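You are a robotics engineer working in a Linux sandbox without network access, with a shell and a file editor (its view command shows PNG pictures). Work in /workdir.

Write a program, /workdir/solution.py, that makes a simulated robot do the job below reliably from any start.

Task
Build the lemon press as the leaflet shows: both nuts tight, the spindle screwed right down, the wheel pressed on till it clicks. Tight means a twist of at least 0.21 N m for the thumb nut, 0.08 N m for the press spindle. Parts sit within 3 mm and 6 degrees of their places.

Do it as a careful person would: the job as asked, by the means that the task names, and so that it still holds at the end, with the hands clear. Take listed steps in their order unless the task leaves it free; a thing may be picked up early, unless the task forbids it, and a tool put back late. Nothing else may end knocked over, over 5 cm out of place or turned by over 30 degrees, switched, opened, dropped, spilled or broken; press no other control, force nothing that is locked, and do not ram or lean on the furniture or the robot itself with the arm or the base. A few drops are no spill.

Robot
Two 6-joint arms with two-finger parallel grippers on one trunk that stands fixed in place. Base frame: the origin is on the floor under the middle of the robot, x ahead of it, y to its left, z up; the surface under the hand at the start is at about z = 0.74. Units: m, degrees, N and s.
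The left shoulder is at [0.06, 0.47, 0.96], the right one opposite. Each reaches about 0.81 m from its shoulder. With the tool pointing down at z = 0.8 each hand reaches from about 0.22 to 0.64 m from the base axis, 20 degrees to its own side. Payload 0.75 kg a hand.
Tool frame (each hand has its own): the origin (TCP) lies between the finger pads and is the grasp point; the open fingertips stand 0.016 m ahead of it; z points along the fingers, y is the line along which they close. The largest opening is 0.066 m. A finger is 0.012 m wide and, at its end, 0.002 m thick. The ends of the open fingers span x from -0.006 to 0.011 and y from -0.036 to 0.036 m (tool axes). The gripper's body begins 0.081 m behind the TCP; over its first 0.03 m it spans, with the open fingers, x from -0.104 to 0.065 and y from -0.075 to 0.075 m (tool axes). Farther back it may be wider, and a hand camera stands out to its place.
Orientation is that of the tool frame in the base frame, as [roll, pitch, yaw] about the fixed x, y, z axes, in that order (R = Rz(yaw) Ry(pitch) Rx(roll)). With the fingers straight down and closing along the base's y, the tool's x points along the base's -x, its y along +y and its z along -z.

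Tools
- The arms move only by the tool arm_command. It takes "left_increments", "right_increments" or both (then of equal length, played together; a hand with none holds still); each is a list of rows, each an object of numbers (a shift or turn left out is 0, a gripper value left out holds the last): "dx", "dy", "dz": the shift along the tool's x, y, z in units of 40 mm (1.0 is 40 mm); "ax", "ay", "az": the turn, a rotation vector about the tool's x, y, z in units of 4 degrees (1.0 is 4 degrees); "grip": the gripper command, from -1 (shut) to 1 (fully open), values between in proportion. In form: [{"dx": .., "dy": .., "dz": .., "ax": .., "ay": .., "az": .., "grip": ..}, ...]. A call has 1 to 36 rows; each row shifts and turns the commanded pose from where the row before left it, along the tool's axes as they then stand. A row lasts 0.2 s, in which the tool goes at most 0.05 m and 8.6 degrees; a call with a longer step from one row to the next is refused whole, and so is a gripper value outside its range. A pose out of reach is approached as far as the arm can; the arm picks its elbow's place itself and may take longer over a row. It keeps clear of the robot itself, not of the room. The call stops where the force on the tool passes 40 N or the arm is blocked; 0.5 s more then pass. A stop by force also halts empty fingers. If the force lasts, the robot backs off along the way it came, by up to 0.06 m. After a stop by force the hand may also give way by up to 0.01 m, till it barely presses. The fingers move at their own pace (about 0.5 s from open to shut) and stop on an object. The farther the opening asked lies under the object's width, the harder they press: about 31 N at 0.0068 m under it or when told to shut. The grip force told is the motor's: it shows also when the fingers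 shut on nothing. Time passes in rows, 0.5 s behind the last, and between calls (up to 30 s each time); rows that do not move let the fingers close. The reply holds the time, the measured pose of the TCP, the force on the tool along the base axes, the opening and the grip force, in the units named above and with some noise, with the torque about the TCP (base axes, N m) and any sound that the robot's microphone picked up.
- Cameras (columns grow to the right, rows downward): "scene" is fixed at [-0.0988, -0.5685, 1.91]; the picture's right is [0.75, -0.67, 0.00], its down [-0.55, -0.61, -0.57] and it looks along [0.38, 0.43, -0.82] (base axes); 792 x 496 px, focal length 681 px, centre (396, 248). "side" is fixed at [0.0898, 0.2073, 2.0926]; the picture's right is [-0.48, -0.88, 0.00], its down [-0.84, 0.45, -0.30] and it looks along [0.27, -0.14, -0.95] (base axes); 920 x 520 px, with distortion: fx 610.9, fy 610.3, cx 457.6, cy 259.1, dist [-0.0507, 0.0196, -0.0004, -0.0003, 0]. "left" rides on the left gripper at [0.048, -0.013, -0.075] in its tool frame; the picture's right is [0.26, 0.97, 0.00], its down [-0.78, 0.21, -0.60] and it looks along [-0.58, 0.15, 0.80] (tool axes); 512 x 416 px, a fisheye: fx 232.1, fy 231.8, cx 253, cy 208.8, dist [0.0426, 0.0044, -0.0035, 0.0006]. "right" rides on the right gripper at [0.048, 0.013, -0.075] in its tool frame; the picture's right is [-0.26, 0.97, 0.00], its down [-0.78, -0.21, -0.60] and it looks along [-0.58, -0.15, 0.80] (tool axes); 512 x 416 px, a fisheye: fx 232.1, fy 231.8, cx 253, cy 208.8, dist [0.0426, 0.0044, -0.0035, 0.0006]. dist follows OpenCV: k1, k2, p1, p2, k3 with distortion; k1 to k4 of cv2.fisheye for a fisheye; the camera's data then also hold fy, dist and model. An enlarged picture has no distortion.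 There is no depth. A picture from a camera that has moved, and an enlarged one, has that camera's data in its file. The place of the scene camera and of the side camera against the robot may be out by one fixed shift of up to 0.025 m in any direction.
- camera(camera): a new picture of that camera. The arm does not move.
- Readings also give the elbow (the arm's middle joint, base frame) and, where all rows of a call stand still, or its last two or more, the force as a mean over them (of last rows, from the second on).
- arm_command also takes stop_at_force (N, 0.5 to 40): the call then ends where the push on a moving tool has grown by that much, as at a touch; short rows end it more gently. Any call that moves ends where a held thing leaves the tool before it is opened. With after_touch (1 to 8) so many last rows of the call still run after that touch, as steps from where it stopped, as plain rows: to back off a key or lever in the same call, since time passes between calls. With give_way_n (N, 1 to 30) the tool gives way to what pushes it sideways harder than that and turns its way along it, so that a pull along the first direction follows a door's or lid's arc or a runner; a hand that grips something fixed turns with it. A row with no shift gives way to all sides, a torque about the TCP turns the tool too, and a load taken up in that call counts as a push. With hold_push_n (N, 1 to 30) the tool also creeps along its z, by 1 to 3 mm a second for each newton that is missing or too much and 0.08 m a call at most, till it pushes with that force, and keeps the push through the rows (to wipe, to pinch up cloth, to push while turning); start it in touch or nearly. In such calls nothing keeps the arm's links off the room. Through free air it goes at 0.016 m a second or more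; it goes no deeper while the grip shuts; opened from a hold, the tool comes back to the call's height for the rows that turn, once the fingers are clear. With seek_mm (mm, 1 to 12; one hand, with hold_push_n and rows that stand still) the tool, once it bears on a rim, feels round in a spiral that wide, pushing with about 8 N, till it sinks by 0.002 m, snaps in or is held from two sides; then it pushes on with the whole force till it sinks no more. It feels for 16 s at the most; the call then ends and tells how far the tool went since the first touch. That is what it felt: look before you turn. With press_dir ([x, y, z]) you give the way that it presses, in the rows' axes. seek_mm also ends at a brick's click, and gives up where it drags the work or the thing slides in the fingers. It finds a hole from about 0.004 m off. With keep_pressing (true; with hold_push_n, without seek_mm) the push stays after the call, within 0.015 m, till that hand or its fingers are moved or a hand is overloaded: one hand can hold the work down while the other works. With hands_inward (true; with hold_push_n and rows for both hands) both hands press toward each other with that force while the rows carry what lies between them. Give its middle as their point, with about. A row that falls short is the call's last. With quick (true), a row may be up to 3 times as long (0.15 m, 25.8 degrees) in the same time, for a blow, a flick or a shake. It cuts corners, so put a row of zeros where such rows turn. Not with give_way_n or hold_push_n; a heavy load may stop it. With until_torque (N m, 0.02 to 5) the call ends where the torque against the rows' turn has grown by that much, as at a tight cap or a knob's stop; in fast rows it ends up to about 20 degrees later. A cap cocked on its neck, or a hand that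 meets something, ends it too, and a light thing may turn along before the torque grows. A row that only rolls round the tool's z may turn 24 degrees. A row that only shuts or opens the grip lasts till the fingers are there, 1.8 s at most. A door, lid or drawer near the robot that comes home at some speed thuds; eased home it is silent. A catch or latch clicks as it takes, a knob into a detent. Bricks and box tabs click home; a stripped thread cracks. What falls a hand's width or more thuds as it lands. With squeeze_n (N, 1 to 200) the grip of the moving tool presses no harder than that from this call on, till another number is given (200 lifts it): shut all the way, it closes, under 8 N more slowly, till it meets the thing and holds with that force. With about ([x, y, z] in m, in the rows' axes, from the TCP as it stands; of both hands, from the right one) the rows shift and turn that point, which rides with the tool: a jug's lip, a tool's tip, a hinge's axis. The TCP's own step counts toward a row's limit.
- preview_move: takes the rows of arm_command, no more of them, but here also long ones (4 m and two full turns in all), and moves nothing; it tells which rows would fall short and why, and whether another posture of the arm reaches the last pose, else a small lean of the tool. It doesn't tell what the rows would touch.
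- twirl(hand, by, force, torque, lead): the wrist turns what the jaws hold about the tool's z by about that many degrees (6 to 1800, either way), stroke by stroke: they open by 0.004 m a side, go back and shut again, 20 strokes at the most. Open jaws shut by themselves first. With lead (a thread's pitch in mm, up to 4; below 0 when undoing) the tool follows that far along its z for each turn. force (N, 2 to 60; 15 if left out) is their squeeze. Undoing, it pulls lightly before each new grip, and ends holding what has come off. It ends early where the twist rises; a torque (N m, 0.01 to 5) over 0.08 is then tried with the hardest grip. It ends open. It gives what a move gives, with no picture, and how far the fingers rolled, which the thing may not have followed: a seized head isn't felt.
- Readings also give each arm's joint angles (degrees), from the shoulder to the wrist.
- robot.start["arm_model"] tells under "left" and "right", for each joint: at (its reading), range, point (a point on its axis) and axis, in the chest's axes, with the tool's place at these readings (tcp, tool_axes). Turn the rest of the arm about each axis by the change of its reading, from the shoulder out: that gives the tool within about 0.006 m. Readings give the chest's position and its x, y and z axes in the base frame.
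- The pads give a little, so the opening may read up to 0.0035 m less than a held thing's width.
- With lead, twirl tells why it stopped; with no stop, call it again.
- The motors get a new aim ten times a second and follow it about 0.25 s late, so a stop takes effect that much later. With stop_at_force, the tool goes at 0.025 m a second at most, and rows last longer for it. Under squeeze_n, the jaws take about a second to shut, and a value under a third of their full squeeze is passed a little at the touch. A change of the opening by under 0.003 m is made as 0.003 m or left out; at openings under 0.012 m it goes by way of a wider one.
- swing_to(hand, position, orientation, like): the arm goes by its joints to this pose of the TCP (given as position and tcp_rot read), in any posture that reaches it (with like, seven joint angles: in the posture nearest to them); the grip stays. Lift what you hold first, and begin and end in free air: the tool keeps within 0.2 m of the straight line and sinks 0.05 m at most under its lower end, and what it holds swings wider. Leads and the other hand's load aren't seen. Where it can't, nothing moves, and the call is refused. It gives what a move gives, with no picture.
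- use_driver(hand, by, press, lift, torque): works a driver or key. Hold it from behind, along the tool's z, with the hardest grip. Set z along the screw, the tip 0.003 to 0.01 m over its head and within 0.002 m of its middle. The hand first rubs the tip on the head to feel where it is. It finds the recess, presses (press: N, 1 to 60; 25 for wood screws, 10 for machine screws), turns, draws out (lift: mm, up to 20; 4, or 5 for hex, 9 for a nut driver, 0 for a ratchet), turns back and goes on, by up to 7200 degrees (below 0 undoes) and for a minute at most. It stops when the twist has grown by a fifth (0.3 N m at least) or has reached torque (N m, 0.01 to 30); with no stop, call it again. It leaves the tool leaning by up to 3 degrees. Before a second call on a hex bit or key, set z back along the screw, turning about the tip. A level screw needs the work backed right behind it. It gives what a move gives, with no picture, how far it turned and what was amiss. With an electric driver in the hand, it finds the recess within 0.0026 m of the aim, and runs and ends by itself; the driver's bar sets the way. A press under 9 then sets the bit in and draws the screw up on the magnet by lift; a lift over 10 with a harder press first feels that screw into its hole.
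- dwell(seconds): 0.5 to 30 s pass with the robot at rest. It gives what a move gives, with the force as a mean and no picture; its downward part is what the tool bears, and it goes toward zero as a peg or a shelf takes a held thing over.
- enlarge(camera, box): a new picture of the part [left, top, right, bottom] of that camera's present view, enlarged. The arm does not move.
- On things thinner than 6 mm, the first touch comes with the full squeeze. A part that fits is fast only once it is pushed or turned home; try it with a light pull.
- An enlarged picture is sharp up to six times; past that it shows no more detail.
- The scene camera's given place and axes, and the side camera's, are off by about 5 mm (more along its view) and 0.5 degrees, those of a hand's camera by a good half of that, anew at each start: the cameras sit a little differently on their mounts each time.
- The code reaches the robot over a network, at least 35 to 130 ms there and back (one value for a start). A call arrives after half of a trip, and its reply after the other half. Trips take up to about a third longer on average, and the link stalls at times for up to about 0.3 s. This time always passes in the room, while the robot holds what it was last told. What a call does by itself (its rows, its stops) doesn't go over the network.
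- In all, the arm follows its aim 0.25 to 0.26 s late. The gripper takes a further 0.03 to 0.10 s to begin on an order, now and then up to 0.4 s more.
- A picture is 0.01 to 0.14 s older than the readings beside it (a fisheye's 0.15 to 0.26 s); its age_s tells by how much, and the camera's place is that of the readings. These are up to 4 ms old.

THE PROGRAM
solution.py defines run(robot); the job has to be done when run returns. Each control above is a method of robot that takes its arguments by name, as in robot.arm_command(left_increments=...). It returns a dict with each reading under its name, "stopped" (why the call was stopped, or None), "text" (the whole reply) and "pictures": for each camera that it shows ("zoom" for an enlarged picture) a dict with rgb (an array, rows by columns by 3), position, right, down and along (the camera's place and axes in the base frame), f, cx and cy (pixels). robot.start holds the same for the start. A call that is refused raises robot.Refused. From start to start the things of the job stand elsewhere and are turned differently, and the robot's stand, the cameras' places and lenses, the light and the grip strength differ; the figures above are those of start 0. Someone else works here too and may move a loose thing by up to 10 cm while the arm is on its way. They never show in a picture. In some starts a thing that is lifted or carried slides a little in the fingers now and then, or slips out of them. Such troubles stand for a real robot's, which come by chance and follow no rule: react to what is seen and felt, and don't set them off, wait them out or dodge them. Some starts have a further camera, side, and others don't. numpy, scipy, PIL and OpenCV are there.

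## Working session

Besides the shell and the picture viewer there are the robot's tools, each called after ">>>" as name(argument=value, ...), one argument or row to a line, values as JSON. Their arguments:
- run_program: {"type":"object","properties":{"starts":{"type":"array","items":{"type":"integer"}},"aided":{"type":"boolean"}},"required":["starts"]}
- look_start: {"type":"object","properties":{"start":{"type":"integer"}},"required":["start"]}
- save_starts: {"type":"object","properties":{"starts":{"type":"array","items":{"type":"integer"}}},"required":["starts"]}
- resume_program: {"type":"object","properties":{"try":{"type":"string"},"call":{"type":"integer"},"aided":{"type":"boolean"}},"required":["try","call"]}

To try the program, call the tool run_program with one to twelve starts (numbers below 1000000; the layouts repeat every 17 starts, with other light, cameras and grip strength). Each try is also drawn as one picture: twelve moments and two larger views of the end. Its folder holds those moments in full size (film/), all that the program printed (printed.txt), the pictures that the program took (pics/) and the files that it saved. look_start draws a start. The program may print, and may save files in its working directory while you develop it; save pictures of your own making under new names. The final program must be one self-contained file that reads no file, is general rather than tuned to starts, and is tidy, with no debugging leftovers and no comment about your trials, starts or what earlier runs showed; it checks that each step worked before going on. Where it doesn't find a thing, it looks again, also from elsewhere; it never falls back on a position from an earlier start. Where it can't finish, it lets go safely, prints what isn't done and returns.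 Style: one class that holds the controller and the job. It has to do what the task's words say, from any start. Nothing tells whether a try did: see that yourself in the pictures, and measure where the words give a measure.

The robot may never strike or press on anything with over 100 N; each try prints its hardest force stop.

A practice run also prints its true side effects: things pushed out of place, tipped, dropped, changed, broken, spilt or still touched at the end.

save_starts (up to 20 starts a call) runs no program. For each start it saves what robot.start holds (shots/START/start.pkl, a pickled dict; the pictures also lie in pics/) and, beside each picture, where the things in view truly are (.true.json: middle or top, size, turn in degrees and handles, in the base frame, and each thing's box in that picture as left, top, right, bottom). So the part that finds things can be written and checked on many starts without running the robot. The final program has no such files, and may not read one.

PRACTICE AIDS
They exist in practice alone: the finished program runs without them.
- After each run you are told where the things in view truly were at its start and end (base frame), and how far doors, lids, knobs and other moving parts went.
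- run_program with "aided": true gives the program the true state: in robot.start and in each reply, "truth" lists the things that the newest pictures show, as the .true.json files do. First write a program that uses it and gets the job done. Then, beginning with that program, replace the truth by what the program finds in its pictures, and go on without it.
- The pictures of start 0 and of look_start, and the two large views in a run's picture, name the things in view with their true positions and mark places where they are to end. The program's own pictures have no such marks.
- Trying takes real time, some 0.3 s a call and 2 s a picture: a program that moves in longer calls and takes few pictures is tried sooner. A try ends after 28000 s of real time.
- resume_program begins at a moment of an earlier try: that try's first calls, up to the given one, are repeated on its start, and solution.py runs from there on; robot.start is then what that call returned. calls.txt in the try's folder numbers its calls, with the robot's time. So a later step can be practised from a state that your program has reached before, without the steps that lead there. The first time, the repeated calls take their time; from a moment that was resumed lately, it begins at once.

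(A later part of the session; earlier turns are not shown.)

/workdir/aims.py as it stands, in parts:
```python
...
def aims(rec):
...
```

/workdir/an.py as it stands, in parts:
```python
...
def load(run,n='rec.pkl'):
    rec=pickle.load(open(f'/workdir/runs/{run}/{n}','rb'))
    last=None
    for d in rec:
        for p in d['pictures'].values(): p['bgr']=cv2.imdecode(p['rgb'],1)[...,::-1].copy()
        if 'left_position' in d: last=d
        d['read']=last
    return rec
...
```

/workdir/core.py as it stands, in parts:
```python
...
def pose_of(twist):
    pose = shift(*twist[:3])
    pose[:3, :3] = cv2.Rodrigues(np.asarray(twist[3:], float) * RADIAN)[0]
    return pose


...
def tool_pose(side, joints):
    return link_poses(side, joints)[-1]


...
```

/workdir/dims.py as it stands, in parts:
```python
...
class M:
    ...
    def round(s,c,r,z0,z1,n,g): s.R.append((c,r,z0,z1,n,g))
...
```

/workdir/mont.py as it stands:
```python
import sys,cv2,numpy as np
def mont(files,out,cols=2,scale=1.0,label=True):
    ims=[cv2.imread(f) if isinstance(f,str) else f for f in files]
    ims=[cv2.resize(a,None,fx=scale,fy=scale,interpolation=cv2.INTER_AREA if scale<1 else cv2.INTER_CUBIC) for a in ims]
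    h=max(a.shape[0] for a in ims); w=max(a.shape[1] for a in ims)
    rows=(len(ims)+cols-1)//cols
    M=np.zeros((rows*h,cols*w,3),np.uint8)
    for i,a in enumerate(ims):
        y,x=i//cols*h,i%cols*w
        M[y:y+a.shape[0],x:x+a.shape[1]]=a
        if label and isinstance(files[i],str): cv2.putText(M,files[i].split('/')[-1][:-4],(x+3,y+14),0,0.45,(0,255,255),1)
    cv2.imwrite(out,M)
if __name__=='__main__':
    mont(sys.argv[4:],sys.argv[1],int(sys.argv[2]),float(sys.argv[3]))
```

>>> run_program(
  starts=[41,29,47,32,33,44,45,40,38,42],
)

```text
start 41: the program ran to its end; ended at 1336 s after 900 calls; force stops 0; side effects: none; picture: runs/020_start41/film.png
truly, at the start (base frame, m): press base middle [0.5, 0.007, 0.808], turned -97.0 degrees; juice pan middle [0.376, -0.239, 0.75], turned 91.0 degrees; stave middle [0.375, 0.343, 0.777], turned -88.0 degrees; stave middle [0.377, 0.309, 0.777], turned -88.0 degrees; stave middle [0.378, 0.276, 0.777], turned -88.0 degrees; stave middle [0.379, 0.242, 0.777], turned -88.0 degrees; stave middle [0.381, 0.208, 0.777], turned -88.0 degrees; stave middle [0.427, 0.345, 0.777], turned -88.0 degrees; stave middle [0.429, 0.311, 0.777], turned -88.0 degrees; stave middle [0.43, 0.278, 0.777], turned -88.0 degrees; stave middle [0.431, 0.244, 0.777], turned -88.0 degrees; stave middle [0.432, 0.21, 0.777], turned -88.0 degrees; spacer tube middle [0.71, -0.204, 0.792], turned -104.0 degrees; spacer tube middle [0.697, -0.257, 0.792], turned -104.0 degrees; hoop middle [0.551, 0.238, 0.747], turned -83.0 degrees; press ram middle [0.622, 0.36, 0.774], turned -75.0 degrees
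truly, at the end (base frame, m): press base middle [0.374, 0.04, 0.808], turned -89.0 degrees; juice pan middle [0.362, 0.04, 0.762], turned -89.0 degrees; stave middle [0.407, 0.016, 0.788], turned -125.0 degrees; stave middle [0.388, 0.002, 0.788], turned 19.0 degrees; stave middle [0.363, 0.001, 0.788], turned -17.0 degrees; stave middle [0.343, 0.015, 0.788], turned -53.0 degrees; stave middle [0.335, 0.039, 0.788], turned -89.0 degrees; stave middle [0.342, 0.062, 0.788], turned -125.0 degrees; stave middle [0.362, 0.077, 0.788], turned 18.0 degrees; stave middle [0.386, 0.078, 0.788], turned -17.0 degrees; stave middle [0.407, 0.064, 0.788], turned -53.0 degrees; stave middle [0.415, 0.04, 0.788], turned -89.0 degrees; spacer tube middle [0.372, 0.133, 0.798], turned -104.0 degrees; spacer tube middle [0.375, -0.052, 0.798], turned -103.0 degrees; hoop middle [0.376, 0.04, 0.815], turned -114.0 degrees; press ram middle [0.376, 0.038, 0.802], turned -121.0 degrees
DONE
peak MB 266
real 2071 robot 1335.7

start 29: the program ran to its end; ended at 1567 s after 1113 calls; force stops 0; side effects: none; picture: runs/020_start29/film.png
truly, at the start (base frame, m): press base middle [0.471, 0.072, 0.808], turned -100.0 degrees; juice pan middle [0.367, -0.226, 0.75], turned -104.0 degrees; stave middle [0.337, 0.378, 0.777], turned -90.0 degrees; stave middle [0.337, 0.344, 0.777], turned -90.0 degrees; stave middle [0.337, 0.31, 0.777], turned -90.0 degrees; stave middle [0.337, 0.276, 0.777], turned -90.0 degrees; stave middle [0.337, 0.242, 0.777], turned -90.0 degrees; stave middle [0.389, 0.378, 0.777], turned -90.0 degrees; stave middle [0.389, 0.344, 0.777], turned -90.0 degrees; stave middle [0.389, 0.31, 0.777], turned -90.0 degrees; stave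 middle [0.389, 0.276, 0.777], turned -90.0 degrees; stave middle [0.389, 0.242, 0.777], turned -90.0 degrees; spacer tube middle [0.678, -0.172, 0.792], turned -115.0 degrees; spacer tube middle [0.655, -0.222, 0.792], turned -115.0 degrees; hoop middle [0.505, 0.287, 0.747], turned 96.0 degrees; press ram middle [0.434, 0.451, 0.774], turned 93.0 degrees
truly, at the end (base frame, m): press base middle [0.329, 0.014, 0.808], turned -90.0 degrees; juice pan middle [0.316, 0.014, 0.762], turned -90.0 degrees; stave middle [0.362, -0.01, 0.788], turned -126.0 degrees; stave middle [0.342, -0.024, 0.788], turned -162.0 degrees; stave middle [0.317, -0.025, 0.788], turned -18.0 degrees; stave middle [0.297, -0.01, 0.788], turned -54.0 degrees; stave middle [0.289, 0.013, 0.788], turned -90.0 degrees; stave middle [0.296, 0.037, 0.788], turned -126.0 degrees; stave middle [0.317, 0.052, 0.788], turned -162.0 degrees; stave middle [0.341, 0.052, 0.788], turned -18.0 degrees; stave middle [0.362, 0.037, 0.788], turned -54.0 degrees; stave middle [0.369, 0.014, 0.788], turned -87.0 degrees; spacer tube middle [0.328, 0.107, 0.798], turned -74.0 degrees; spacer tube middle [0.33, -0.08, 0.798], turned -60.0 degrees; hoop middle [0.33, 0.013, 0.815], turned 71.0 degrees; press ram middle [0.329, 0.012, 0.802], turned 28.0 degrees
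DONE
peak MB 284
real 2378 robot 1566.8

start 47: the program ran to its end; ended at 1557 s after 998 calls; force stops 0; side effects: none; picture: runs/020_start47/film.png
truly, at the start (base frame, m): press base middle [0.454, 0.119, 0.808], turned -88.0 degrees; juice pan middle [0.368, -0.1, 0.75], turned -96.0 degrees; stave middle [0.305, 0.417, 0.777], turned -85.0 degrees; stave middle [0.308, 0.383, 0.777], turned -85.0 degrees; stave middle [0.311, 0.349, 0.777], turned -85.0 degrees; stave middle [0.315, 0.315, 0.777], turned -85.0 degrees; stave middle [0.318, 0.281, 0.777], turned -85.0 degrees; stave middle [0.357, 0.421, 0.777], turned -85.0 degrees; stave middle [0.36, 0.388, 0.777], turned -85.0 degrees; stave middle [0.363, 0.354, 0.777], turned -85.0 degrees; stave middle [0.366, 0.32, 0.777], turned -85.0 degrees; stave middle [0.37, 0.286, 0.777], turned -85.0 degrees; spacer tube middle [0.609, -0.101, 0.792], turned -89.0 degrees; spacer tube middle [0.61, -0.156, 0.792], turned -89.0 degrees; hoop middle [0.501, 0.319, 0.747], turned -100.0 degrees; press ram middle [0.534, 0.443, 0.774], turned -85.0 degrees
truly, at the end (base frame, m): press base middle [0.332, 0.016, 0.808], turned -91.0 degrees; juice pan middle [0.318, 0.016, 0.762], turned -91.0 degrees; stave middle [0.363, -0.009, 0.788], turned -127.0 degrees; stave middle [0.343, -0.023, 0.788], turned -163.0 degrees; stave middle [0.318, -0.022, 0.788], turned -19.0 degrees; stave middle [0.298, -0.007, 0.788], turned -55.0 degrees; stave middle [0.291, 0.016, 0.788], turned -91.0 degrees; stave middle [0.299, 0.039, 0.788], turned -127.0 degrees; stave middle [0.32, 0.054, 0.788], turned -163.0 degrees; stave middle [0.345, 0.053, 0.788], turned -19.0 degrees; stave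 middle [0.364, 0.039, 0.788], turned -55.0 degrees; stave middle [0.371, 0.014, 0.788], turned -91.0 degrees; spacer tube middle [0.333, 0.109, 0.798], turned -46.0 degrees; spacer tube middle [0.33, -0.077, 0.798], turned -61.0 degrees; hoop middle [0.331, 0.016, 0.815], turned -146.0 degrees; press ram middle [0.331, 0.014, 0.802], turned -147.0 degrees
DONE
peak MB 273
real 2223 robot 1557.2

start 32: the program ran to its end; ended at 1004 s after 695 calls; force stops 0; side effects: press nut0 on the floor; picture: runs/020_start32/film.png
truly, at the start (base frame, m): press base middle [0.431, -0.021, 0.808], turned -84.0 degrees; juice pan middle [0.369, -0.267, 0.75], turned -96.0 degrees; stave middle [0.333, 0.301, 0.777], turned -105.0 degrees; stave middle [0.324, 0.268, 0.777], turned -105.0 degrees; stave middle [0.315, 0.236, 0.777], turned -105.0 degrees; stave middle [0.306, 0.203, 0.777], turned -105.0 degrees; stave middle [0.297, 0.17, 0.777], turned -105.0 degrees; stave middle [0.383, 0.288, 0.777], turned -105.0 degrees; stave middle [0.374, 0.255, 0.777], turned -105.0 degrees; stave middle [0.365, 0.222, 0.777], turned -105.0 degrees; stave middle [0.356, 0.189, 0.777], turned -105.0 degrees; stave middle [0.347, 0.156, 0.777], turned -105.0 degrees; spacer tube middle [0.69, -0.242, 0.792], turned -76.0 degrees; spacer tube middle [0.704, -0.295, 0.792], turned -76.0 degrees; hoop middle [0.482, 0.204, 0.747], turned -93.0 degrees; press ram middle [0.525, 0.327, 0.774], turned -170.0 degrees
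truly, at the end (base frame, m): press base middle [0.333, -0.008, 0.808], turned -90.0 degrees; juice pan middle [0.32, -0.008, 0.762], turned -90.0 degrees; stave middle [0.366, -0.032, 0.788], turned -126.0 degrees; stave middle [0.346, -0.047, 0.788], turned -162.0 degrees; stave middle [0.321, -0.047, 0.788], turned -18.0 degrees; stave middle [0.301, -0.032, 0.788], turned -54.0 degrees; stave middle [0.294, -0.008, 0.788], turned -90.0 degrees; stave middle [0.301, 0.015, 0.788], turned -126.0 degrees; stave middle [0.321, 0.03, 0.788], turned -163.0 degrees; stave middle [0.346, 0.03, 0.788], turned -18.0 degrees; stave middle [0.366, 0.015, 0.788], turned -54.0 degrees; stave middle [0.374, -0.008, 0.788], turned -90.0 degrees; spacer tube middle [0.334, 0.085, 0.798], turned -30.0 degrees; spacer tube middle [0.333, -0.1, 0.798], turned -75.0 degrees; hoop middle [0.333, -0.008, 0.816], turned -124.0 degrees; press ram middle [0.334, -0.01, 0.802], turned 145.0 degrees
EXC fit_nuts Trouble('the nut cannot be found')
peak MB 264
real 1622 robot 1004.1

start 33: the program ran to its end; ended at 856 s after 540 calls; force stops 0; side effects: none; picture: runs/020_start33/film.png
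truly, at the start (base frame, m): press base middle [0.46, 0.122, 0.808], turned 100.0 degrees; juice pan middle [0.373, -0.131, 0.75], turned 141.0 degrees; stave middle [0.29, 0.435, 0.777], turned -78.0 degrees; stave middle [0.297, 0.402, 0.777], turned -78.0 degrees; stave middle [0.304, 0.369, 0.777], turned -78.0 degrees; stave middle [0.311, 0.335, 0.777], turned -78.0 degrees; stave middle [0.318, 0.302, 0.777], turned -78.0 degrees; stave middle [0.341, 0.446, 0.777], turned -78.0 degrees; stave middle [0.348, 0.413, 0.777], turned -78.0 degrees; stave middle [0.355, 0.379, 0.777], turned -78.0 degrees; stave middle [0.362, 0.346, 0.777], turned -78.0 degrees; stave middle [0.369, 0.313, 0.777], turned -78.0 degrees; spacer tube middle [0.596, -0.113, 0.792], turned -87.0 degrees; spacer tube middle [0.599, -0.167, 0.792], turned -87.0 degrees; hoop middle [0.487, 0.374, 0.747], turned -93.0 degrees; press ram middle [0.558, 0.493, 0.774], turned -107.0 degrees
truly, at the end (base frame, m): press base middle [0.331, 0.016, 0.808], turned 89.0 degrees; juice pan middle [0.318, 0.016, 0.762], turned -92.0 degrees; stave middle [0.362, -0.01, 0.788], turned -128.0 degrees; stave middle [0.342, -0.023, 0.788], turned -164.0 degrees; stave middle [0.317, -0.023, 0.788], turned -20.0 degrees; stave middle [0.298, -0.007, 0.788], turned -56.0 degrees; stave middle [0.291, 0.017, 0.788], turned -93.0 degrees; stave middle [0.299, 0.04, 0.788], turned -128.0 degrees; stave middle [0.32, 0.054, 0.788], turned -164.0 degrees; stave middle [0.344, 0.053, 0.788], turned -20.0 degrees; stave middle [0.364, 0.038, 0.788], turned -55.0 degrees; stave middle [0.371, 0.014, 0.788], turned -92.0 degrees; spacer tube middle [0.596, -0.113, 0.792], turned -87.0 degrees; spacer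 tube middle [0.599, -0.167, 0.792], turned -87.0 degrees; hoop middle [0.331, 0.015, 0.815], turned -139.0 degrees; press ram middle [0.332, 0.014, 0.802], turned -168.0 degrees
EXC fit_ram Trouble('the ram cannot be found')
peak MB 272
real 1379 robot 856.2

start 44: the program ran to its end; ended at 1404 s after 919 calls; force stops 0; side effects: none; picture: runs/020_start44/film.png
truly, at the start (base frame, m): press base middle [0.469, -0.024, 0.808], turned -85.0 degrees; juice pan middle [0.363, -0.296, 0.75], turned -9.0 degrees; stave middle [0.302, 0.31, 0.777], turned -88.0 degrees; stave middle [0.303, 0.276, 0.777], turned -88.0 degrees; stave middle [0.304, 0.242, 0.777], turned -88.0 degrees; stave middle [0.305, 0.208, 0.777], turned -88.0 degrees; stave middle [0.307, 0.174, 0.777], turned -88.0 degrees; stave middle [0.354, 0.312, 0.777], turned -88.0 degrees; stave middle [0.355, 0.278, 0.777], turned -88.0 degrees; stave middle [0.356, 0.244, 0.777], turned -88.0 degrees; stave middle [0.357, 0.21, 0.777], turned -88.0 degrees; stave middle [0.359, 0.176, 0.777], turned -88.0 degrees; spacer tube middle [0.595, -0.249, 0.792], turned -90.0 degrees; spacer tube middle [0.594, -0.304, 0.792], turned -90.0 degrees; hoop middle [0.5, 0.178, 0.747], turned -103.0 degrees; press ram middle [0.671, 0.284, 0.774], turned 153.0 degrees
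truly, at the end (base frame, m): press base middle [0.329, 0.012, 0.808], turned -88.0 degrees; juice pan middle [0.316, 0.011, 0.762], turned -88.0 degrees; stave middle [0.363, -0.011, 0.788], turned -124.0 degrees; stave middle [0.343, -0.026, 0.788], turned 20.0 degrees; stave middle [0.319, -0.027, 0.788], turned -17.0 degrees; stave middle [0.298, -0.013, 0.788], turned -52.0 degrees; stave middle [0.29, 0.01, 0.788], turned -88.0 degrees; stave middle [0.296, 0.034, 0.788], turned -124.0 degrees; stave middle [0.316, 0.049, 0.788], turned 20.0 degrees; stave middle [0.341, 0.05, 0.788], turned -16.0 degrees; stave middle [0.362, 0.036, 0.788], turned -52.0 degrees; stave middle [0.37, 0.013, 0.788], turned -89.0 degrees; spacer tube middle [0.326, 0.105, 0.798], turned -58.0 degrees; spacer tube middle [0.333, -0.081, 0.798], turned -58.0 degrees; hoop middle [0.33, 0.012, 0.815], turned -131.0 degrees; press ram middle [0.331, 0.011, 0.802], turned 48.0 degrees
DONE
peak MB 271
real 2087 robot 1404.1

start 45: the program ran to its end; ended at 1441 s after 996 calls; force stops 0; side effects: none; picture: runs/020_start45/film.png
truly, at the start (base frame, m): press base middle [0.497, 0.09, 0.808], turned -90.0 degrees; juice pan middle [0.428, -0.115, 0.75], turned -89.0 degrees; stave middle [0.412, 0.43, 0.777], turned -89.0 degrees; stave middle [0.412, 0.396, 0.777], turned -89.0 degrees; stave middle [0.413, 0.362, 0.777], turned -89.0 degrees; stave middle [0.413, 0.328, 0.777], turned -89.0 degrees; stave middle [0.414, 0.294, 0.777], turned -89.0 degrees; stave middle [0.464, 0.431, 0.777], turned -89.0 degrees; stave middle [0.464, 0.397, 0.777], turned -89.0 degrees; stave middle [0.465, 0.363, 0.777], turned -89.0 degrees; stave middle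 [0.465, 0.329, 0.777], turned -89.0 degrees; stave middle [0.466, 0.295, 0.777], turned -89.0 degrees; spacer tube middle [0.625, -0.129, 0.792], turned -91.0 degrees; spacer tube middle [0.623, -0.184, 0.792], turned -91.0 degrees; hoop middle [0.556, 0.318, 0.747], turned -89.0 degrees; press ram middle [0.561, 0.482, 0.774], turned 103.0 degrees
truly, at the end (base frame, m): press base middle [0.38, 0.093, 0.808], turned -89.0 degrees; juice pan middle [0.367, 0.093, 0.762], turned -89.0 degrees; stave middle [0.413, 0.07, 0.788], turned -125.0 degrees; stave middle [0.393, 0.055, 0.788], turned -161.0 degrees; stave middle [0.368, 0.055, 0.788], turned -17.0 degrees; stave middle [0.348, 0.068, 0.788], turned -53.0 degrees; stave middle [0.34, 0.092, 0.788], turned -88.0 degrees; stave middle [0.347, 0.116, 0.788], turned -125.0 degrees; stave middle [0.367, 0.13, 0.788], turned -161.0 degrees; stave middle [0.392, 0.131, 0.788], turned -18.0 degrees; stave middle [0.412, 0.117, 0.788], turned -53.0 degrees; stave middle [0.42, 0.093, 0.788], turned -89.0 degrees; spacer tube middle [0.378, 0.186, 0.798], turned -74.0 degrees; spacer tube middle [0.381, 0.0, 0.798], turned -59.0 degrees; hoop middle [0.381, 0.092, 0.815], turned -119.0 degrees; press ram middle [0.381, 0.093, 0.802], turned 59.0 degrees
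DONE
peak MB 268
real 2121 robot 1440.7

start 40: the program ran to its end; ended at 1455 s after 990 calls; force stops 0; side effects: none; picture: runs/020_start40/film.png
truly, at the start (base frame, m): press base middle [0.513, -0.034, 0.808], turned -87.0 degrees; juice pan middle [0.423, -0.256, 0.75], turned -76.0 degrees; stave middle [0.348, 0.265, 0.777], turned -89.0 degrees; stave middle [0.349, 0.231, 0.777], turned -89.0 degrees; stave middle [0.35, 0.197, 0.777], turned -89.0 degrees; stave middle [0.35, 0.163, 0.777], turned -89.0 degrees; stave middle [0.351, 0.129, 0.777], turned -89.0 degrees; stave middle [0.4, 0.267, 0.777], turned -89.0 degrees; stave middle [0.401, 0.233, 0.777], turned -89.0 degrees; stave middle [0.402, 0.199, 0.777], turned -89.0 degrees; stave middle [0.402, 0.165, 0.777], turned -89.0 degrees; stave middle [0.403, 0.131, 0.777], turned -89.0 degrees; spacer tube middle [0.661, -0.319, 0.792], turned -94.0 degrees; spacer tube middle [0.657, -0.374, 0.792], turned -94.0 degrees; hoop middle [0.532, 0.188, 0.747], turned -63.0 degrees; press ram middle [0.628, 0.332, 0.774], turned -6.0 degrees
truly, at the end (base frame, m): press base middle [0.341, -0.017, 0.807], turned -91.0 degrees; juice pan middle [0.328, -0.016, 0.761], turned -91.0 degrees; stave middle [0.372, -0.041, 0.788], turned -127.0 degrees; stave middle [0.352, -0.055, 0.787], turned 17.0 degrees; stave middle [0.327, -0.054, 0.787], turned -19.0 degrees; stave middle [0.308, -0.04, 0.786], turned -55.0 degrees; stave middle [0.3, -0.016, 0.786], turned -92.0 degrees; stave middle [0.309, 0.007, 0.786], turned -127.0 degrees; stave middle [0.328, 0.021, 0.787], turned 17.0 degrees; stave middle [0.353, 0.021, 0.787], turned -19.0 degrees; stave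 middle [0.373, 0.006, 0.788], turned -55.0 degrees; stave middle [0.38, -0.018, 0.788], turned -91.0 degrees; spacer tube middle [0.342, 0.076, 0.797], turned -46.0 degrees; spacer tube middle [0.339, -0.11, 0.797], turned -46.0 degrees; hoop middle [0.34, -0.018, 0.814], turned -96.0 degrees; press ram middle [0.34, -0.017, 0.801], turned -49.0 degrees
DONE
peak MB 278
real 2224 robot 1455.4

start 38: the program ran to its end; ended at 1466 s after 1006 calls; force stops 0; side effects: none; picture: runs/020_start38/film.png
truly, at the start (base frame, m): press base middle [0.474, 0.135, 0.808], turned -90.0 degrees; juice pan middle [0.476, -0.103, 0.75], turned 92.0 degrees; stave middle [0.353, 0.448, 0.777], turned -65.0 degrees; stave middle [0.367, 0.417, 0.777], turned -65.0 degrees; stave middle [0.382, 0.386, 0.777], turned -65.0 degrees; stave middle [0.396, 0.356, 0.777], turned -65.0 degrees; stave middle [0.411, 0.325, 0.777], turned -65.0 degrees; stave middle [0.4, 0.47, 0.777], turned -65.0 degrees; stave middle [0.414, 0.439, 0.777], turned -65.0 degrees; stave middle [0.429, 0.409, 0.777], turned -65.0 degrees; stave middle [0.443, 0.378, 0.777], turned -65.0 degrees; stave middle [0.458, 0.347, 0.777], turned -65.0 degrees; spacer tube middle [0.645, -0.156, 0.792], turned -70.0 degrees; spacer tube middle [0.663, -0.208, 0.792], turned -70.0 degrees; hoop middle [0.562, 0.32, 0.747], turned -95.0 degrees; press ram middle [0.576, 0.445, 0.774], turned 66.0 degrees
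truly, at the end (base frame, m): press base middle [0.38, 0.051, 0.808], turned -92.0 degrees; juice pan middle [0.367, 0.052, 0.762], turned -92.0 degrees; stave middle [0.411, 0.027, 0.788], turned -128.0 degrees; stave middle [0.391, 0.013, 0.788], turned 16.0 degrees; stave middle [0.366, 0.014, 0.788], turned -20.0 degrees; stave middle [0.347, 0.03, 0.788], turned -56.0 degrees; stave middle [0.34, 0.053, 0.788], turned -92.0 degrees; stave middle [0.348, 0.077, 0.788], turned -129.0 degrees; stave middle [0.369, 0.09, 0.788], turned 16.0 degrees; stave middle [0.393, 0.089, 0.788], turned -22.0 degrees; stave middle [0.413, 0.074, 0.788], turned -56.0 degrees; stave middle [0.42, 0.05, 0.788], turned -92.0 degrees; spacer tube middle [0.383, 0.144, 0.798], turned -33.0 degrees; spacer tube middle [0.376, -0.041, 0.798], turned -47.0 degrees; hoop middle [0.38, 0.053, 0.815], turned -126.0 degrees; press ram middle [0.381, 0.051, 0.802], turned 18.0 degrees
DONE
peak MB 277
real 2218 robot 1465.8

start 42: the program ran to its end; ended at 1535 s after 971 calls; force stops 0; side effects: none; picture: runs/020_start42/film.png
truly, at the start (base frame, m): press base middle [0.461, 0.17, 0.808], turned -105.0 degrees; juice pan middle [0.347, -0.054, 0.75], turned 91.0 degrees; stave middle [0.295, 0.481, 0.777], turned -79.0 degrees; stave middle [0.302, 0.447, 0.777], turned -79.0 degrees; stave middle [0.308, 0.414, 0.777], turned -79.0 degrees; stave middle [0.315, 0.38, 0.777], turned -79.0 degrees; stave middle [0.321, 0.347, 0.777], turned -79.0 degrees; stave middle [0.346, 0.491, 0.777], turned -79.0 degrees; stave middle [0.353, 0.457, 0.777], turned -79.0 degrees; stave middle [0.359, 0.424, 0.777], turned -79.0 degrees; stave middle [0.366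, 0.39, 0.777], turned -79.0 degrees; stave middle [0.372, 0.357, 0.777], turned -79.0 degrees; spacer tube middle [0.601, -0.063, 0.792], turned -87.0 degrees; spacer tube middle [0.605, -0.118, 0.792], turned -87.0 degrees; hoop middle [0.491, 0.394, 0.747], turned -77.0 degrees; press ram middle [0.573, 0.517, 0.774], turned -55.0 degrees
truly, at the end (base frame, m): press base middle [0.333, 0.016, 0.808], turned -90.0 degrees; juice pan middle [0.321, 0.015, 0.762], turned -90.0 degrees; stave middle [0.366, -0.009, 0.788], turned -126.0 degrees; stave middle [0.346, -0.023, 0.788], turned -163.0 degrees; stave middle [0.321, -0.023, 0.788], turned -18.0 degrees; stave middle [0.302, -0.008, 0.788], turned -54.0 degrees; stave middle [0.294, 0.015, 0.788], turned -90.0 degrees; stave middle [0.301, 0.039, 0.788], turned -127.0 degrees; stave middle [0.322, 0.053, 0.788], turned -162.0 degrees; stave middle [0.346, 0.054, 0.788], turned -18.0 degrees; stave middle [0.366, 0.039, 0.788], turned -54.0 degrees; stave middle [0.374, 0.015, 0.788], turned -90.0 degrees; spacer tube middle [0.333, 0.109, 0.798], turned -60.0 degrees; spacer tube middle [0.332, -0.076, 0.798], turned -45.0 degrees; hoop middle [0.333, 0.015, 0.815], turned -124.0 degrees; press ram middle [0.334, 0.014, 0.802], turned -115.0 degrees
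DONE
peak MB 277
real 2205 robot 1534.8
```

```bash
cd /workdir; for s in 41 29 47 32 33 44 45 40 38 42; do echo "-- $s"; grep "TROUBLE\|search \|put_down" runs/020_start$s/log.txt | cut -c1-110; done
```

```text
-- 41
-- 29
 TROUBLE press_on the wheel has turned in the fingers
 TROUBLE press_on the wheel has turned in the fingers
 TROUBLE press_on the wheel has turned in the fingers
-- 47
-- 32
 TROUBLE put_in the stave does not go in
TROUBLE travel the arm was stopped: stopped in row 6 (left hand): the held thing left the tool; the commanded 
 [632 t896]> search nut
  TROUBLE search the nut cannot be found
-- 33
  TROUBLE check_seat the ram is not where it was put
 [460 t706]> search ram
  TROUBLE close_in the ram is not where it was
 [469 t724]> search ram
  TROUBLE close_in the ram is not where it was
 [479 t742]> search ram
  TROUBLE search the ram cannot be found
-- 44
  TROUBLE close_in the pan is not where it was
 [109 t201]> search pan
-- 45
    TROUBLE close_in the nut is not where it was
 [35 t87]> search nut
-- 40
  TROUBLE close_in the ram is not where it was
 [411 t607]> search ram
-- 38
 TROUBLE put_in the stave sticks on its way in
  TROUBLE check_seat the stave is not seated
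-- 42
  TROUBLE close_in the nut is not where it was
 [670 t1057]> search nut
```

View /workdir/runs/020_start40/film.png

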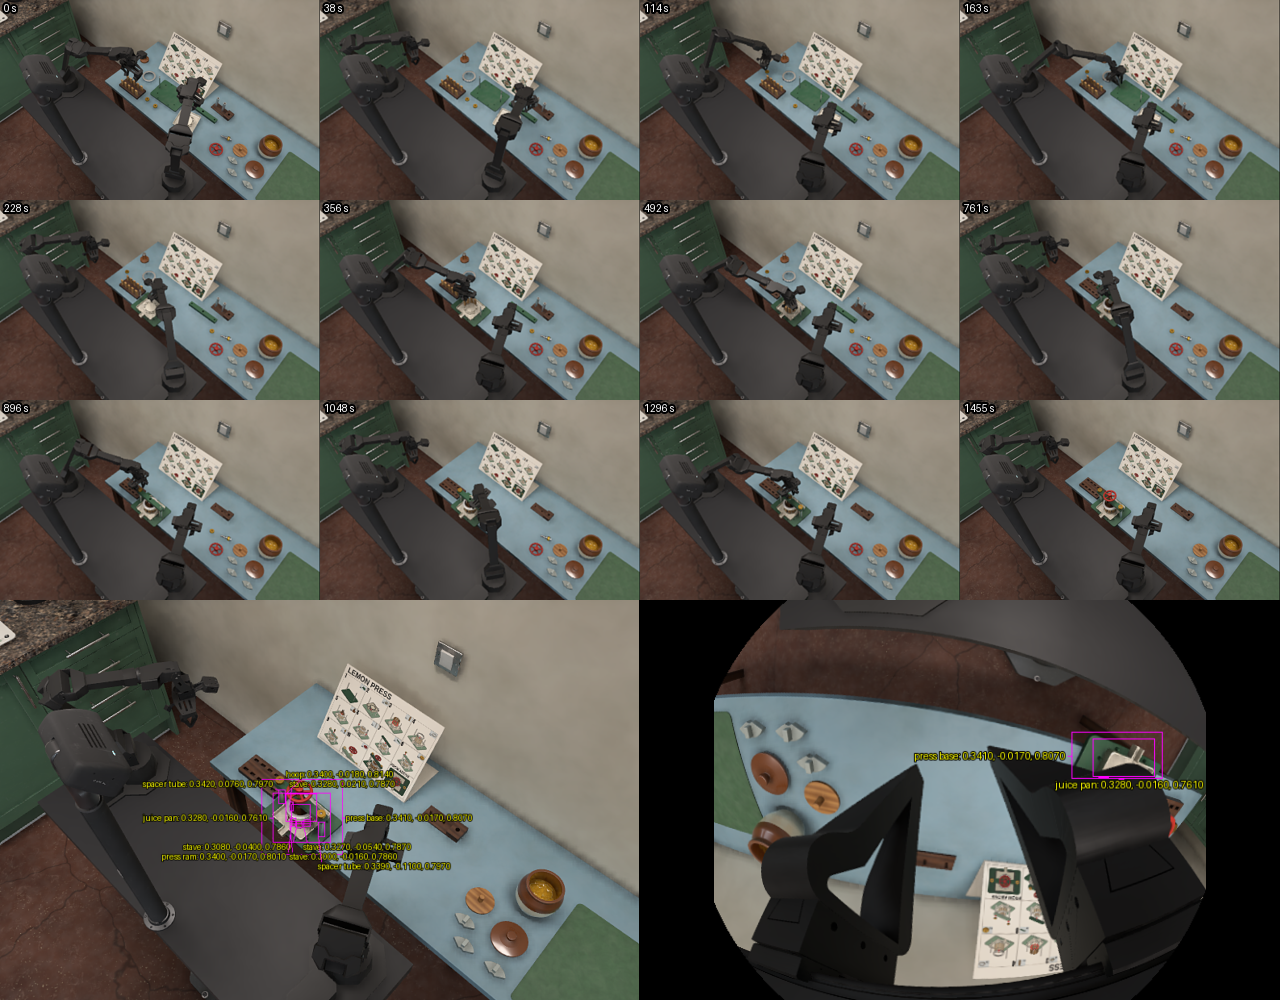

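```bash
cd /workdir; sed -n '/===== fit_nuts/,$p' runs/020_start32/log.txt | cut -c1-230 | head -50; grep -n "nut" runs/020_start32/log.txt | head -30 | cut -c1-150
```

```text
===== fit_nuts 619 t 875.4 real 1461 cpu 173
[619] plan nut -> <left cost 0.42 tilt 0/0 twirl>  cpu0.8
[619 t875]> pick L nut .
 [621] travel R -> None miss [0.4 0.5 2.6] n2 
 [621 t882]> close_in L nut .
  [622] travel L -> None miss [-2.8  0.8  1. ] n1 
  [623] confirm nut -> True [ 0.2 -1.4 -0.3 -0.   0.  -0. ] [0.91, [0.98, 0.91, 0.77]] 
  [625] confirm nut -> True [-0.3 -0.2  0.  -0.   0.  -0. ] [0.94, [0.97, 0.91, 0.69]] 
  [625] settle L -> None miss [-1.7  1.3  0.8] n0 
  [627] settle L -> None miss [ 0.5 -0.5 -0.7] n1 
  [628] set_grip L ->  open 28.6 f 33.0 
 [630] confirm nut -> True [ 0.2 -0.2  0.5 -0.1 -0.2 -0. ] [0.92, [0.97, 0.9, 0.72]] 
[630] plan nut -> <left cost 0.20 tilt 0/0 twirl>  
TROUBLE travel the arm was stopped: stopped in row 6 (left hand): the held thing left the tool; the commanded pose is now the measured one
[631 t896]> recover
 [632 t896]> search nut
  [632 t896]> look_round [372.4 336.4 770. ]
   [634] travel L -> None miss [ 1.4 -0.5  2.6] n2 
   [636] travel L -> None miss [ 1.1 -0.4  1.1] n1 
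   [638] travel L -> None miss [ 0.3  0.1 -0.2] n1 
  [639] confirm nut -> False [0. 0. 0. 0. 0. 0.] [0.0, 0.0] 
  [639] confirm nut -> False [0. 0. 0. 0. 0. 0.] [0.4, 0.41] 
  [639] confirm nut -> False [0. 0. 0. 0. 0. 0.] [0.0, 0.0] 
  [639] find nut -> False [    0.     0. -5000.     0.     0.     0.] cpu0.8
  [640] travel L -> None miss [-1.9 -0.4 -1.9] n1 
  [642] travel L -> None miss [-0.4 -0.3 -1.3] n1 
  [644] travel L -> None miss [ 0.2 -0.5 -0.8] n1 
  [646] travel L -> None miss [-0.9  0.7 -1.3] n1 
  [648] travel L -> None miss [-0.6 -0.7 -0.8] n1 
  [650] travel L -> None miss [-0.4  0.7 -1. ] n1 
  [652] travel L -> None miss [-0.4  1.2 -2.4] n1 
  [654] travel L -> None miss [ 0.1 -0.4  1.3] n1 
  [656] travel R -> None miss [-0.8 -0.8  3. ] n2 
  [658] travel R -> None miss [ 0.5 -0.7  1.6] n1 
  [660] travel R -> None miss [ 1.1  0.6 -0.9] n1 
  [662] travel R -> None miss [ 1.4 -0.   1.3] n1 
  [664] travel R -> None miss [-0.8 -0.2 -0.7] n1 
  [666] travel R -> None miss [0.1 0.2 0.7] n1 
  [668] travel R -> None miss [-0.3 -0.7 -0.6] n1 
  [669] find nut -> False [    0.     0. -5000.     0.     0.     0.] cpu3.8
  [670] travel R -> None miss [0.5 0.3 0.7] n1 
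  [671] travel L -> None miss [-2.3 -0.4  0.6] n1 
  [673] travel L -> None miss [-1.2  0.7  0.6] n1 
  [675] travel L -> None miss [0.3 0.4 0.4] n1 
  [677] travel L -> None miss [1.2 0.1 0.4] n1 
  [679] travel L -> None miss [ 0.1  0.4 -1.1] n1 
  [681] travel L -> None miss [-0.4  0.3 -2. ] n1 
  [683] travel L -> None miss [1.9 0.3 1.6] n1 
  [684] travel R -> None miss [ 0.8 -0.7  1.5] n1 
  [686] travel R -> None miss [-0.5  1.1  0.9] n1 
28: [32] find nut -> True [282.7  43.5 740.    0.1   0.    0. ] cpu1.9
29: [32] find nut -> True [306.6 -42.9 740.   -0.    0.    0. ] cpu2.0
33: [32 t50]> set_aside nut . #
34:  [32] plan nut -> <left cost 0.01 tilt 0/0 shift>  cpu0.6
35:  [32] plan nut -> <left cost 0.01 tilt 0/0 shift>  cpu0.7
36:  [32 t50]> pick L nut .
38:   [33 t85]> close_in L nut .
40:    [35] confirm nut -> True [ 1.2  0.6 -0.3  0.1 -0.1  0. ] [0.88, [0.98, 0.91, 0.74]] 
41:    [37] confirm nut -> True [ 0.1  0.4 -0.2  0.   0.   0. ] [0.95, [0.96, 0.9, 0.65]] 
45:   [46] confirm nut -> True [ 0.5 -1.2  0.9 -0.1  0.  -0. ] [0.94, [0.97, 0.88, 0.66]] 
46:  [46] plan nut -> <left cost 0.00 tilt 0/1 shift>  
48:  [48] confirm nut -> True [ 0.   0.3  0.5  0.1 -0.5 -0. ] [0.91, [0.98, 0.89, 0.83]] 
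51:    [50] confirm nut -> True [ 0.   0.   0.   0.  -0.2 -0. ] [0.95, [0.98, 0.88, 0.74]] 
56:   [58 t118]> check_seat L nut .
57:    [59] confirm nut -> True [ 1.1 -1.6  1.  -0.2 -0.1  0. ] [0.88, [0.98, 0.91, 0.85]] 
58: [59 t118]> set_aside nut . #
59:  [59] plan nut -> <right cost 0.02 tilt 0/0 shift>  
60:  [59] plan nut -> <right cost 0.02 tilt 0/0 shift>  
61:  [59 t118]> pick R nut .
63:   [61 t124]> close_in R nut .
65:    [63] confirm nut -> True [ 0.9  0.5  0.1  0.  -0.1  0. ] [0.9, [0.96, 0.88, 0.8]] 
66:    [65] confirm nut -> True [-0.   0.2  0.   0.  -0.   0. ] [0.86, [0.92, 0.88, 0.68]] 
70:   [69] confirm nut -> True [ 0.2 -0.3  0.4 -0.2 -1.   0. ] [0.85, [0.92, 0.87, 0.73]] 
71:  [69] plan nut -> <right cost 0.01 tilt 1/1 shift>  
73:  [71] confirm nut -> True [ 0.1  0.  -0.1 -0.1 -0.3  0. ] [0.9, [0.92, 0.89, 0.65]] 
76:    [73] confirm nut -> True [ 0.   0.  -0.  -0.   0.1  0. ] [0.87, [0.92, 0.89, 0.39]] 
81:   [81 t151]> check_seat R nut .
82:    [82] confirm nut -> True [-0.7  1.2 -0.5  0.   0.1  0. ] [0.91, [0.94, 0.91, 0.75]] 
707:===== fit_nuts 619 t 875.4 real 1461 cpu 173
708:[619] plan nut -> <left cost 0.42 tilt 0/0 twirl>  cpu0.8
```

```bash
cd /workdir; sed -n '/===== fit_ram/,$p' runs/020_start33/log.txt | cut -c1-230 | sed -n '10,75p'
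```

```text
  [441] set_grip L ->  open 26.8 f 32.8 
 [443] confirm ram -> True [-0.4 -0.2  0.4 -0.1 -0.6 -0. ] [0.82, [0.93, 0.87, 0.84]] 
[443] plan ram -> <left cost 0.12 tilt 1/1 carry>  
[444] travel L -> None miss [-0.2  0.1 -1.7] n1 cpu0.8
[445] confirm ram -> True [ 0.2  0.1 -0.2  0.1 -0.1 -0. ] [0.7, [0.83, 0.77, 0.27], 0.7, 0.71, 0.71] 
[445] confirm base -> True [ 0.3  0.  -0.   0.  -0.   0. ] [0.84, [0.87, 0.74, 0.57]] 
[445] confirm pan -> False [0. 0. 0. 0. 0. 0.] [0.55] 
[445] confirm hoop -> True [ 0.2  0.  -0.1  0.  -0.   0. ] [0.83, [0.86, 0.87, 0.03]] 
[445 t689]> put_in L . [ 0.  0. 15. 30.  0.  0.]
 [445 t689]> line_up L . [ 0.  0. 15. 30.  0.  0.] (0,0)
  [447] confirm ram -> True [ 0.2  0.1 -0.2  0.1 -0.2 -0. ] [0.81, [0.84, 0.79, 0.21]] 
  [447] confirm base -> True [-0.6  0.  -0.  -0.   0.  -0. ] [0.89, [0.85, 0.76, 0.56]] 
  [447] confirm pan -> True [-0.   0.   0.1 -0.  -0.   0. ] [0.59, [0.9, 0.81, 0.09]] 
  [447] confirm hoop -> True [ 0.1  0.   0.   0.  -0.   0. ] [0.91, [0.83, 0.89, 0.04]] 
  [451] settle L -> None miss [-1.2  1.4 -2.2] n4 
 [452] lower L -> -4.25 miss [ 0.3  0.  -4.3] n1 
 [453] confirm ram -> True [-0.1 -0.1  0.  -0.2  0.  -0. ] [0.67, [0.76, 0.79, 0.2], 0.69, 0.61, 0.66] cpu0.7
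 [457] lower L -> 2.13 miss [ 0.5 -1.4  2.1] n4 
 [458] set_grip L ->  open 37.8 f 0.0 
 [459 t706]> check_seat L ram .
  [460] confirm base -> True [ 0.2  0.5  1.1  0.1 -0.1 -0. ] [0.96, [0.74, 0.77, 0.56]] 
  [460] confirm pan -> True [ 0.1 -0.1  0.2 -0.   0.   0. ] [0.65, [0.69, 0.76, 0.1]] 
  [460] confirm hoop -> True [-0.3 -0.1 -0.2  0.   0.  -0. ] [0.82, [0.81, 0.89, 0.13]] 
  [460] confirm ram -> False [0. 0. 0. 0. 0. 0.] [0.52, 0.49] 
  TROUBLE check_seat the ram is not where it was put
[460 t706]> recover
 [460 t706]> search ram
  [460 t706]> look_round [331.5  16.5 770. ]
   [462] travel L -> None miss [ 0.2  0.1 -2.1] n2 
   [464] travel L -> None miss [-0.8  0.7 -1.9] n1 
   [466] travel L -> None miss [ 0.5 -1.7  4. ] n1 
  [467] confirm base -> True [ 0.1  0.1  0.4  0.  -0.  -0. ] [0.93, [0.92, 0.7, 0.69]] 
  [467] confirm base -> True [-0.2 -0.1  0.1  0.   0.1  0.1] [0.87, [0.84, 0.71, 0.66]] 
  [467] confirm base -> True [ 0.3  0.5  0.2  0.  -0.1  0. ] [0.84, [0.9, 0.79, 0.69]] 
  [467] confirm ram -> True [-2.2 -1.2  5.8 -1.4  4.1  0. ] [0.47, 0.57, [0.67, 0.65, 0.0]] 
  [467] confirm ram -> True [ 1.4  2.1 -2.9  2.1 -0.7  0. ] [0.6, [0.68, 0.54, 0.0], 0.6] 
  [467] confirm ram -> False [0. 0. 0. 0. 0. 0.] [0.53, 0.54] 
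[467] plan ram -> <left cost 0.14 tilt 4/0 carry>  
[467 t719]> pick L ram .
 [467 t719]> close_in L ram .
  [468] travel L -> None miss [-0.7  0.8 -0.5] n1 
  [469] confirm base -> True [-0.2 -0.  -0.7 -0.   0.1 -0.1] [0.92, [0.75, 0.73, 0.59]] 
  [469] confirm ram -> False [0. 0. 0. 0. 0. 0.] [0.48] 
  TROUBLE close_in the ram is not where it was
[469 t724]> recover
 [469 t724]> search ram
  [469 t724]> look_round [330.1  19.1 770. ]
   [470] travel L -> None miss [ 0.5  0.2 -3. ] n1 
   [472] travel L -> None miss [-0.8 -1.  -1.5] n1 
   [474] travel L -> None miss [ 0.8 -2.1  2.5] n1 
  [475] confirm base -> True [-0.4  0.2  0.   0.   0.1 -0.1] [0.9, [0.9, 0.69, 0.69]] 
  [475] confirm base -> True [ 0.1 -1.1  0.2 -0.   0.  -0.2] [0.84, [0.85, 0.72, 0.68]] 
  [475] confirm base -> True [-0.5  0.2  0.2 -0.   0.   0.2] [0.86, [0.91, 0.78, 0.68]] 
  [475] confirm ram -> True [-1.2 -0.5  4.8 -0.7  2.8 -0. ] [0.48, 0.56, [0.68, 0.65, 0.0]] 
  [475] confirm ram -> True [ 0.9  0.4 -2.2  1.2  0.4  0. ] [0.59, [0.67, 0.53, 0.0], 0.52] 
  [475] confirm ram -> False [0. 0. 0. 0. 0. 0.] [0.61, [0.71, 0.48, 0.0], 0.6, [0.71, 0.48, 0.0]] 
[475] plan ram -> <left cost 0.14 tilt 3/0 carry>  
[475 t735]> pick L ram .
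 [475 t735]> close_in L ram .
  [476] travel L -> None miss [-0.9  0.2 -1.1] n1 
  [477] confirm base -> True [ 0.1  0.6 -0.2  0.1  0.  -0.1] [0.9, [0.72, 0.81, 0.56]] 
  [477] confirm ram -> True [ 0.2 -0.1  0.1 -0.6 -0.5  0. ] [0.58, [0.6, 0.64, 0.0]] 
  [479] confirm base -> True [ 0.1 -0.1 -0.1 -0.   0.   0. ] [0.94, [0.68, 0.82, 0.51]] 
  [479] confirm ram -> False [0. 0. 0. 0. 0. 0.] [0.49] 
  TROUBLE close_in the ram is not where it was
[479 t742]> recover
```

```bash
cd /workdir; export OMP_NUM_THREADS=1; python3 show.py 020_start33 460 463 467 -c 130,80,400,330 -s 2 -n 3; cp v/a.png v/b.png; python3 show.py 020_start33 460 463 467 -c 130,80,400,330 -s 2 -n 3 -o; python3 mont.py v/c.png 1 1 v/b.png v/a.png
```

```text
(no output)
```

View /workdir/v/c.png

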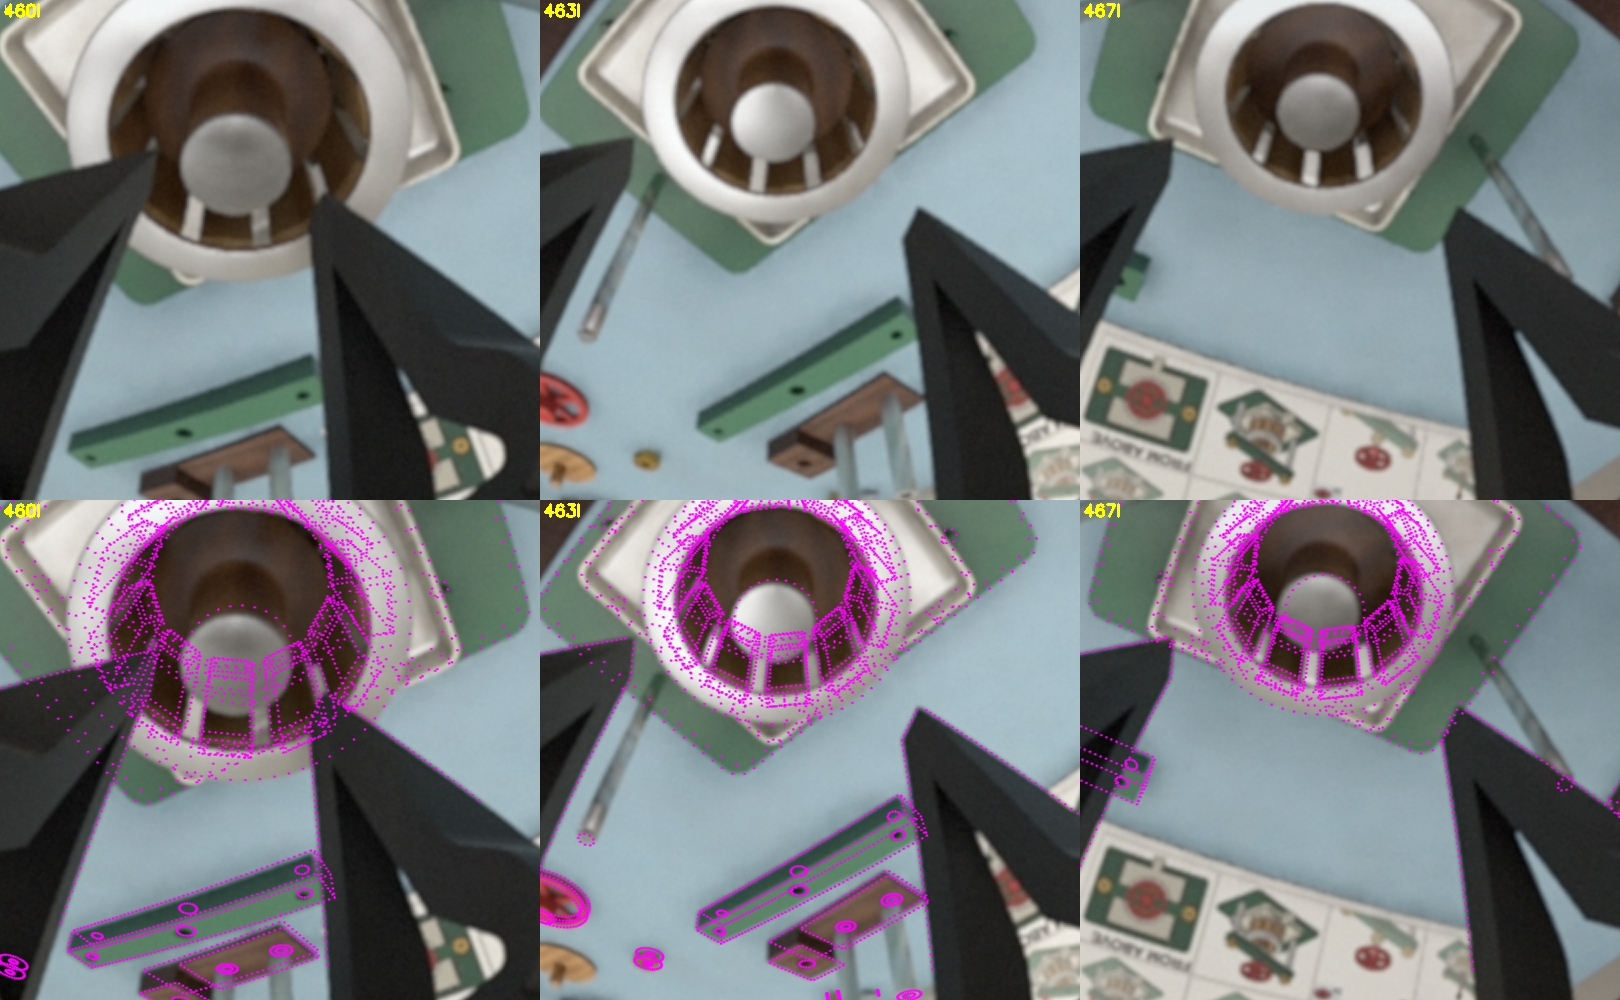

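```bash
cd /workdir; export OMP_NUM_THREADS=1; python3 - <<'E'
from aims import *
rec=pickle.load(open('runs/020_start32/rec.pkl','rb'))
for k in (628,629,631):
    r=rec[k]; print(k,r['time_s'],r['left_position'],r['left_grip_width'],r.get('heard'),r['stopped'])
T=aims(rec)[629]['left']; P=tool_pose('left',T[0])
for i,r in enumerate(rec[631]['args']['left_increments']):
    P=P@pose_of([r.get(k,0)*f for k,f in zip(('dx','dy','dz','ax','ay','az'),(40,40,40,4,4,4))]); print(i+1,P[:3,3].round())
print(rec[631]['text'][-400:])
E
python3 show.py 020_start32 630 632 635 -n 3; ls runs/020_start32/film; cat runs/020_start32/printed.txt
```

```text
628 891.0 [0.4363, 0.3469, 0.7591] 0.0286 None None
629 892.8 [0.4355, 0.347, 0.7772] 0.0286 None None
631 896.5 [0.3676, 0.3351, 0.8582] 0.0 thud stopped in row 6 (left hand): the held thing left the tool; the commanded pose is now the measured one
1 [431. 349. 805.]
2 [409. 356. 830.]
3 [384. 363. 851.]
4 [371. 368. 861.]
5 [373. 351. 859.]
6 [371. 318. 867.]
7 [366. 284. 877.]
8 [357. 251. 886.]
9 [344. 218. 896.]
10 [327. 186. 906.]
11 [306. 156. 916.]
12 [294. 142. 921.]
13 [305. 126. 922.]
14 [325.  98. 923.]
15 [335.  84. 922.]
16 [335.  84. 922.]
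_force: 0.1
right_joint angles: [25.9, -28.4, 0.0, 126.0, 0.4, 83.9, -1.8]
right_elbow: [-0.0209, -0.5091, 1.2521]
left joints allow a turn about the tool's z of: [130.0, -210.0]
chest position: [-0.0001, -0.0001, 0.9599]
chest axes: [[1.0, 0.0, 0.0], [0.0, 1.0, 0.0], [0.0, 0.0, 1.0]]
heard: thud
stopped in row 6 (left hand): the held thing left the tool; the commanded pose is now the measured one
00_0s.png
01_38s.png
02_90s.png
03_140s.png
04_173s.png
05_242s.png
06_303s.png
07_428s.png
08_532s.png
09_734s.png
10_865s.png
11_1004s.png
EXC fit_nuts Trouble('the nut cannot be found')
peak MB 264
real 1622 robot 1004.1
```

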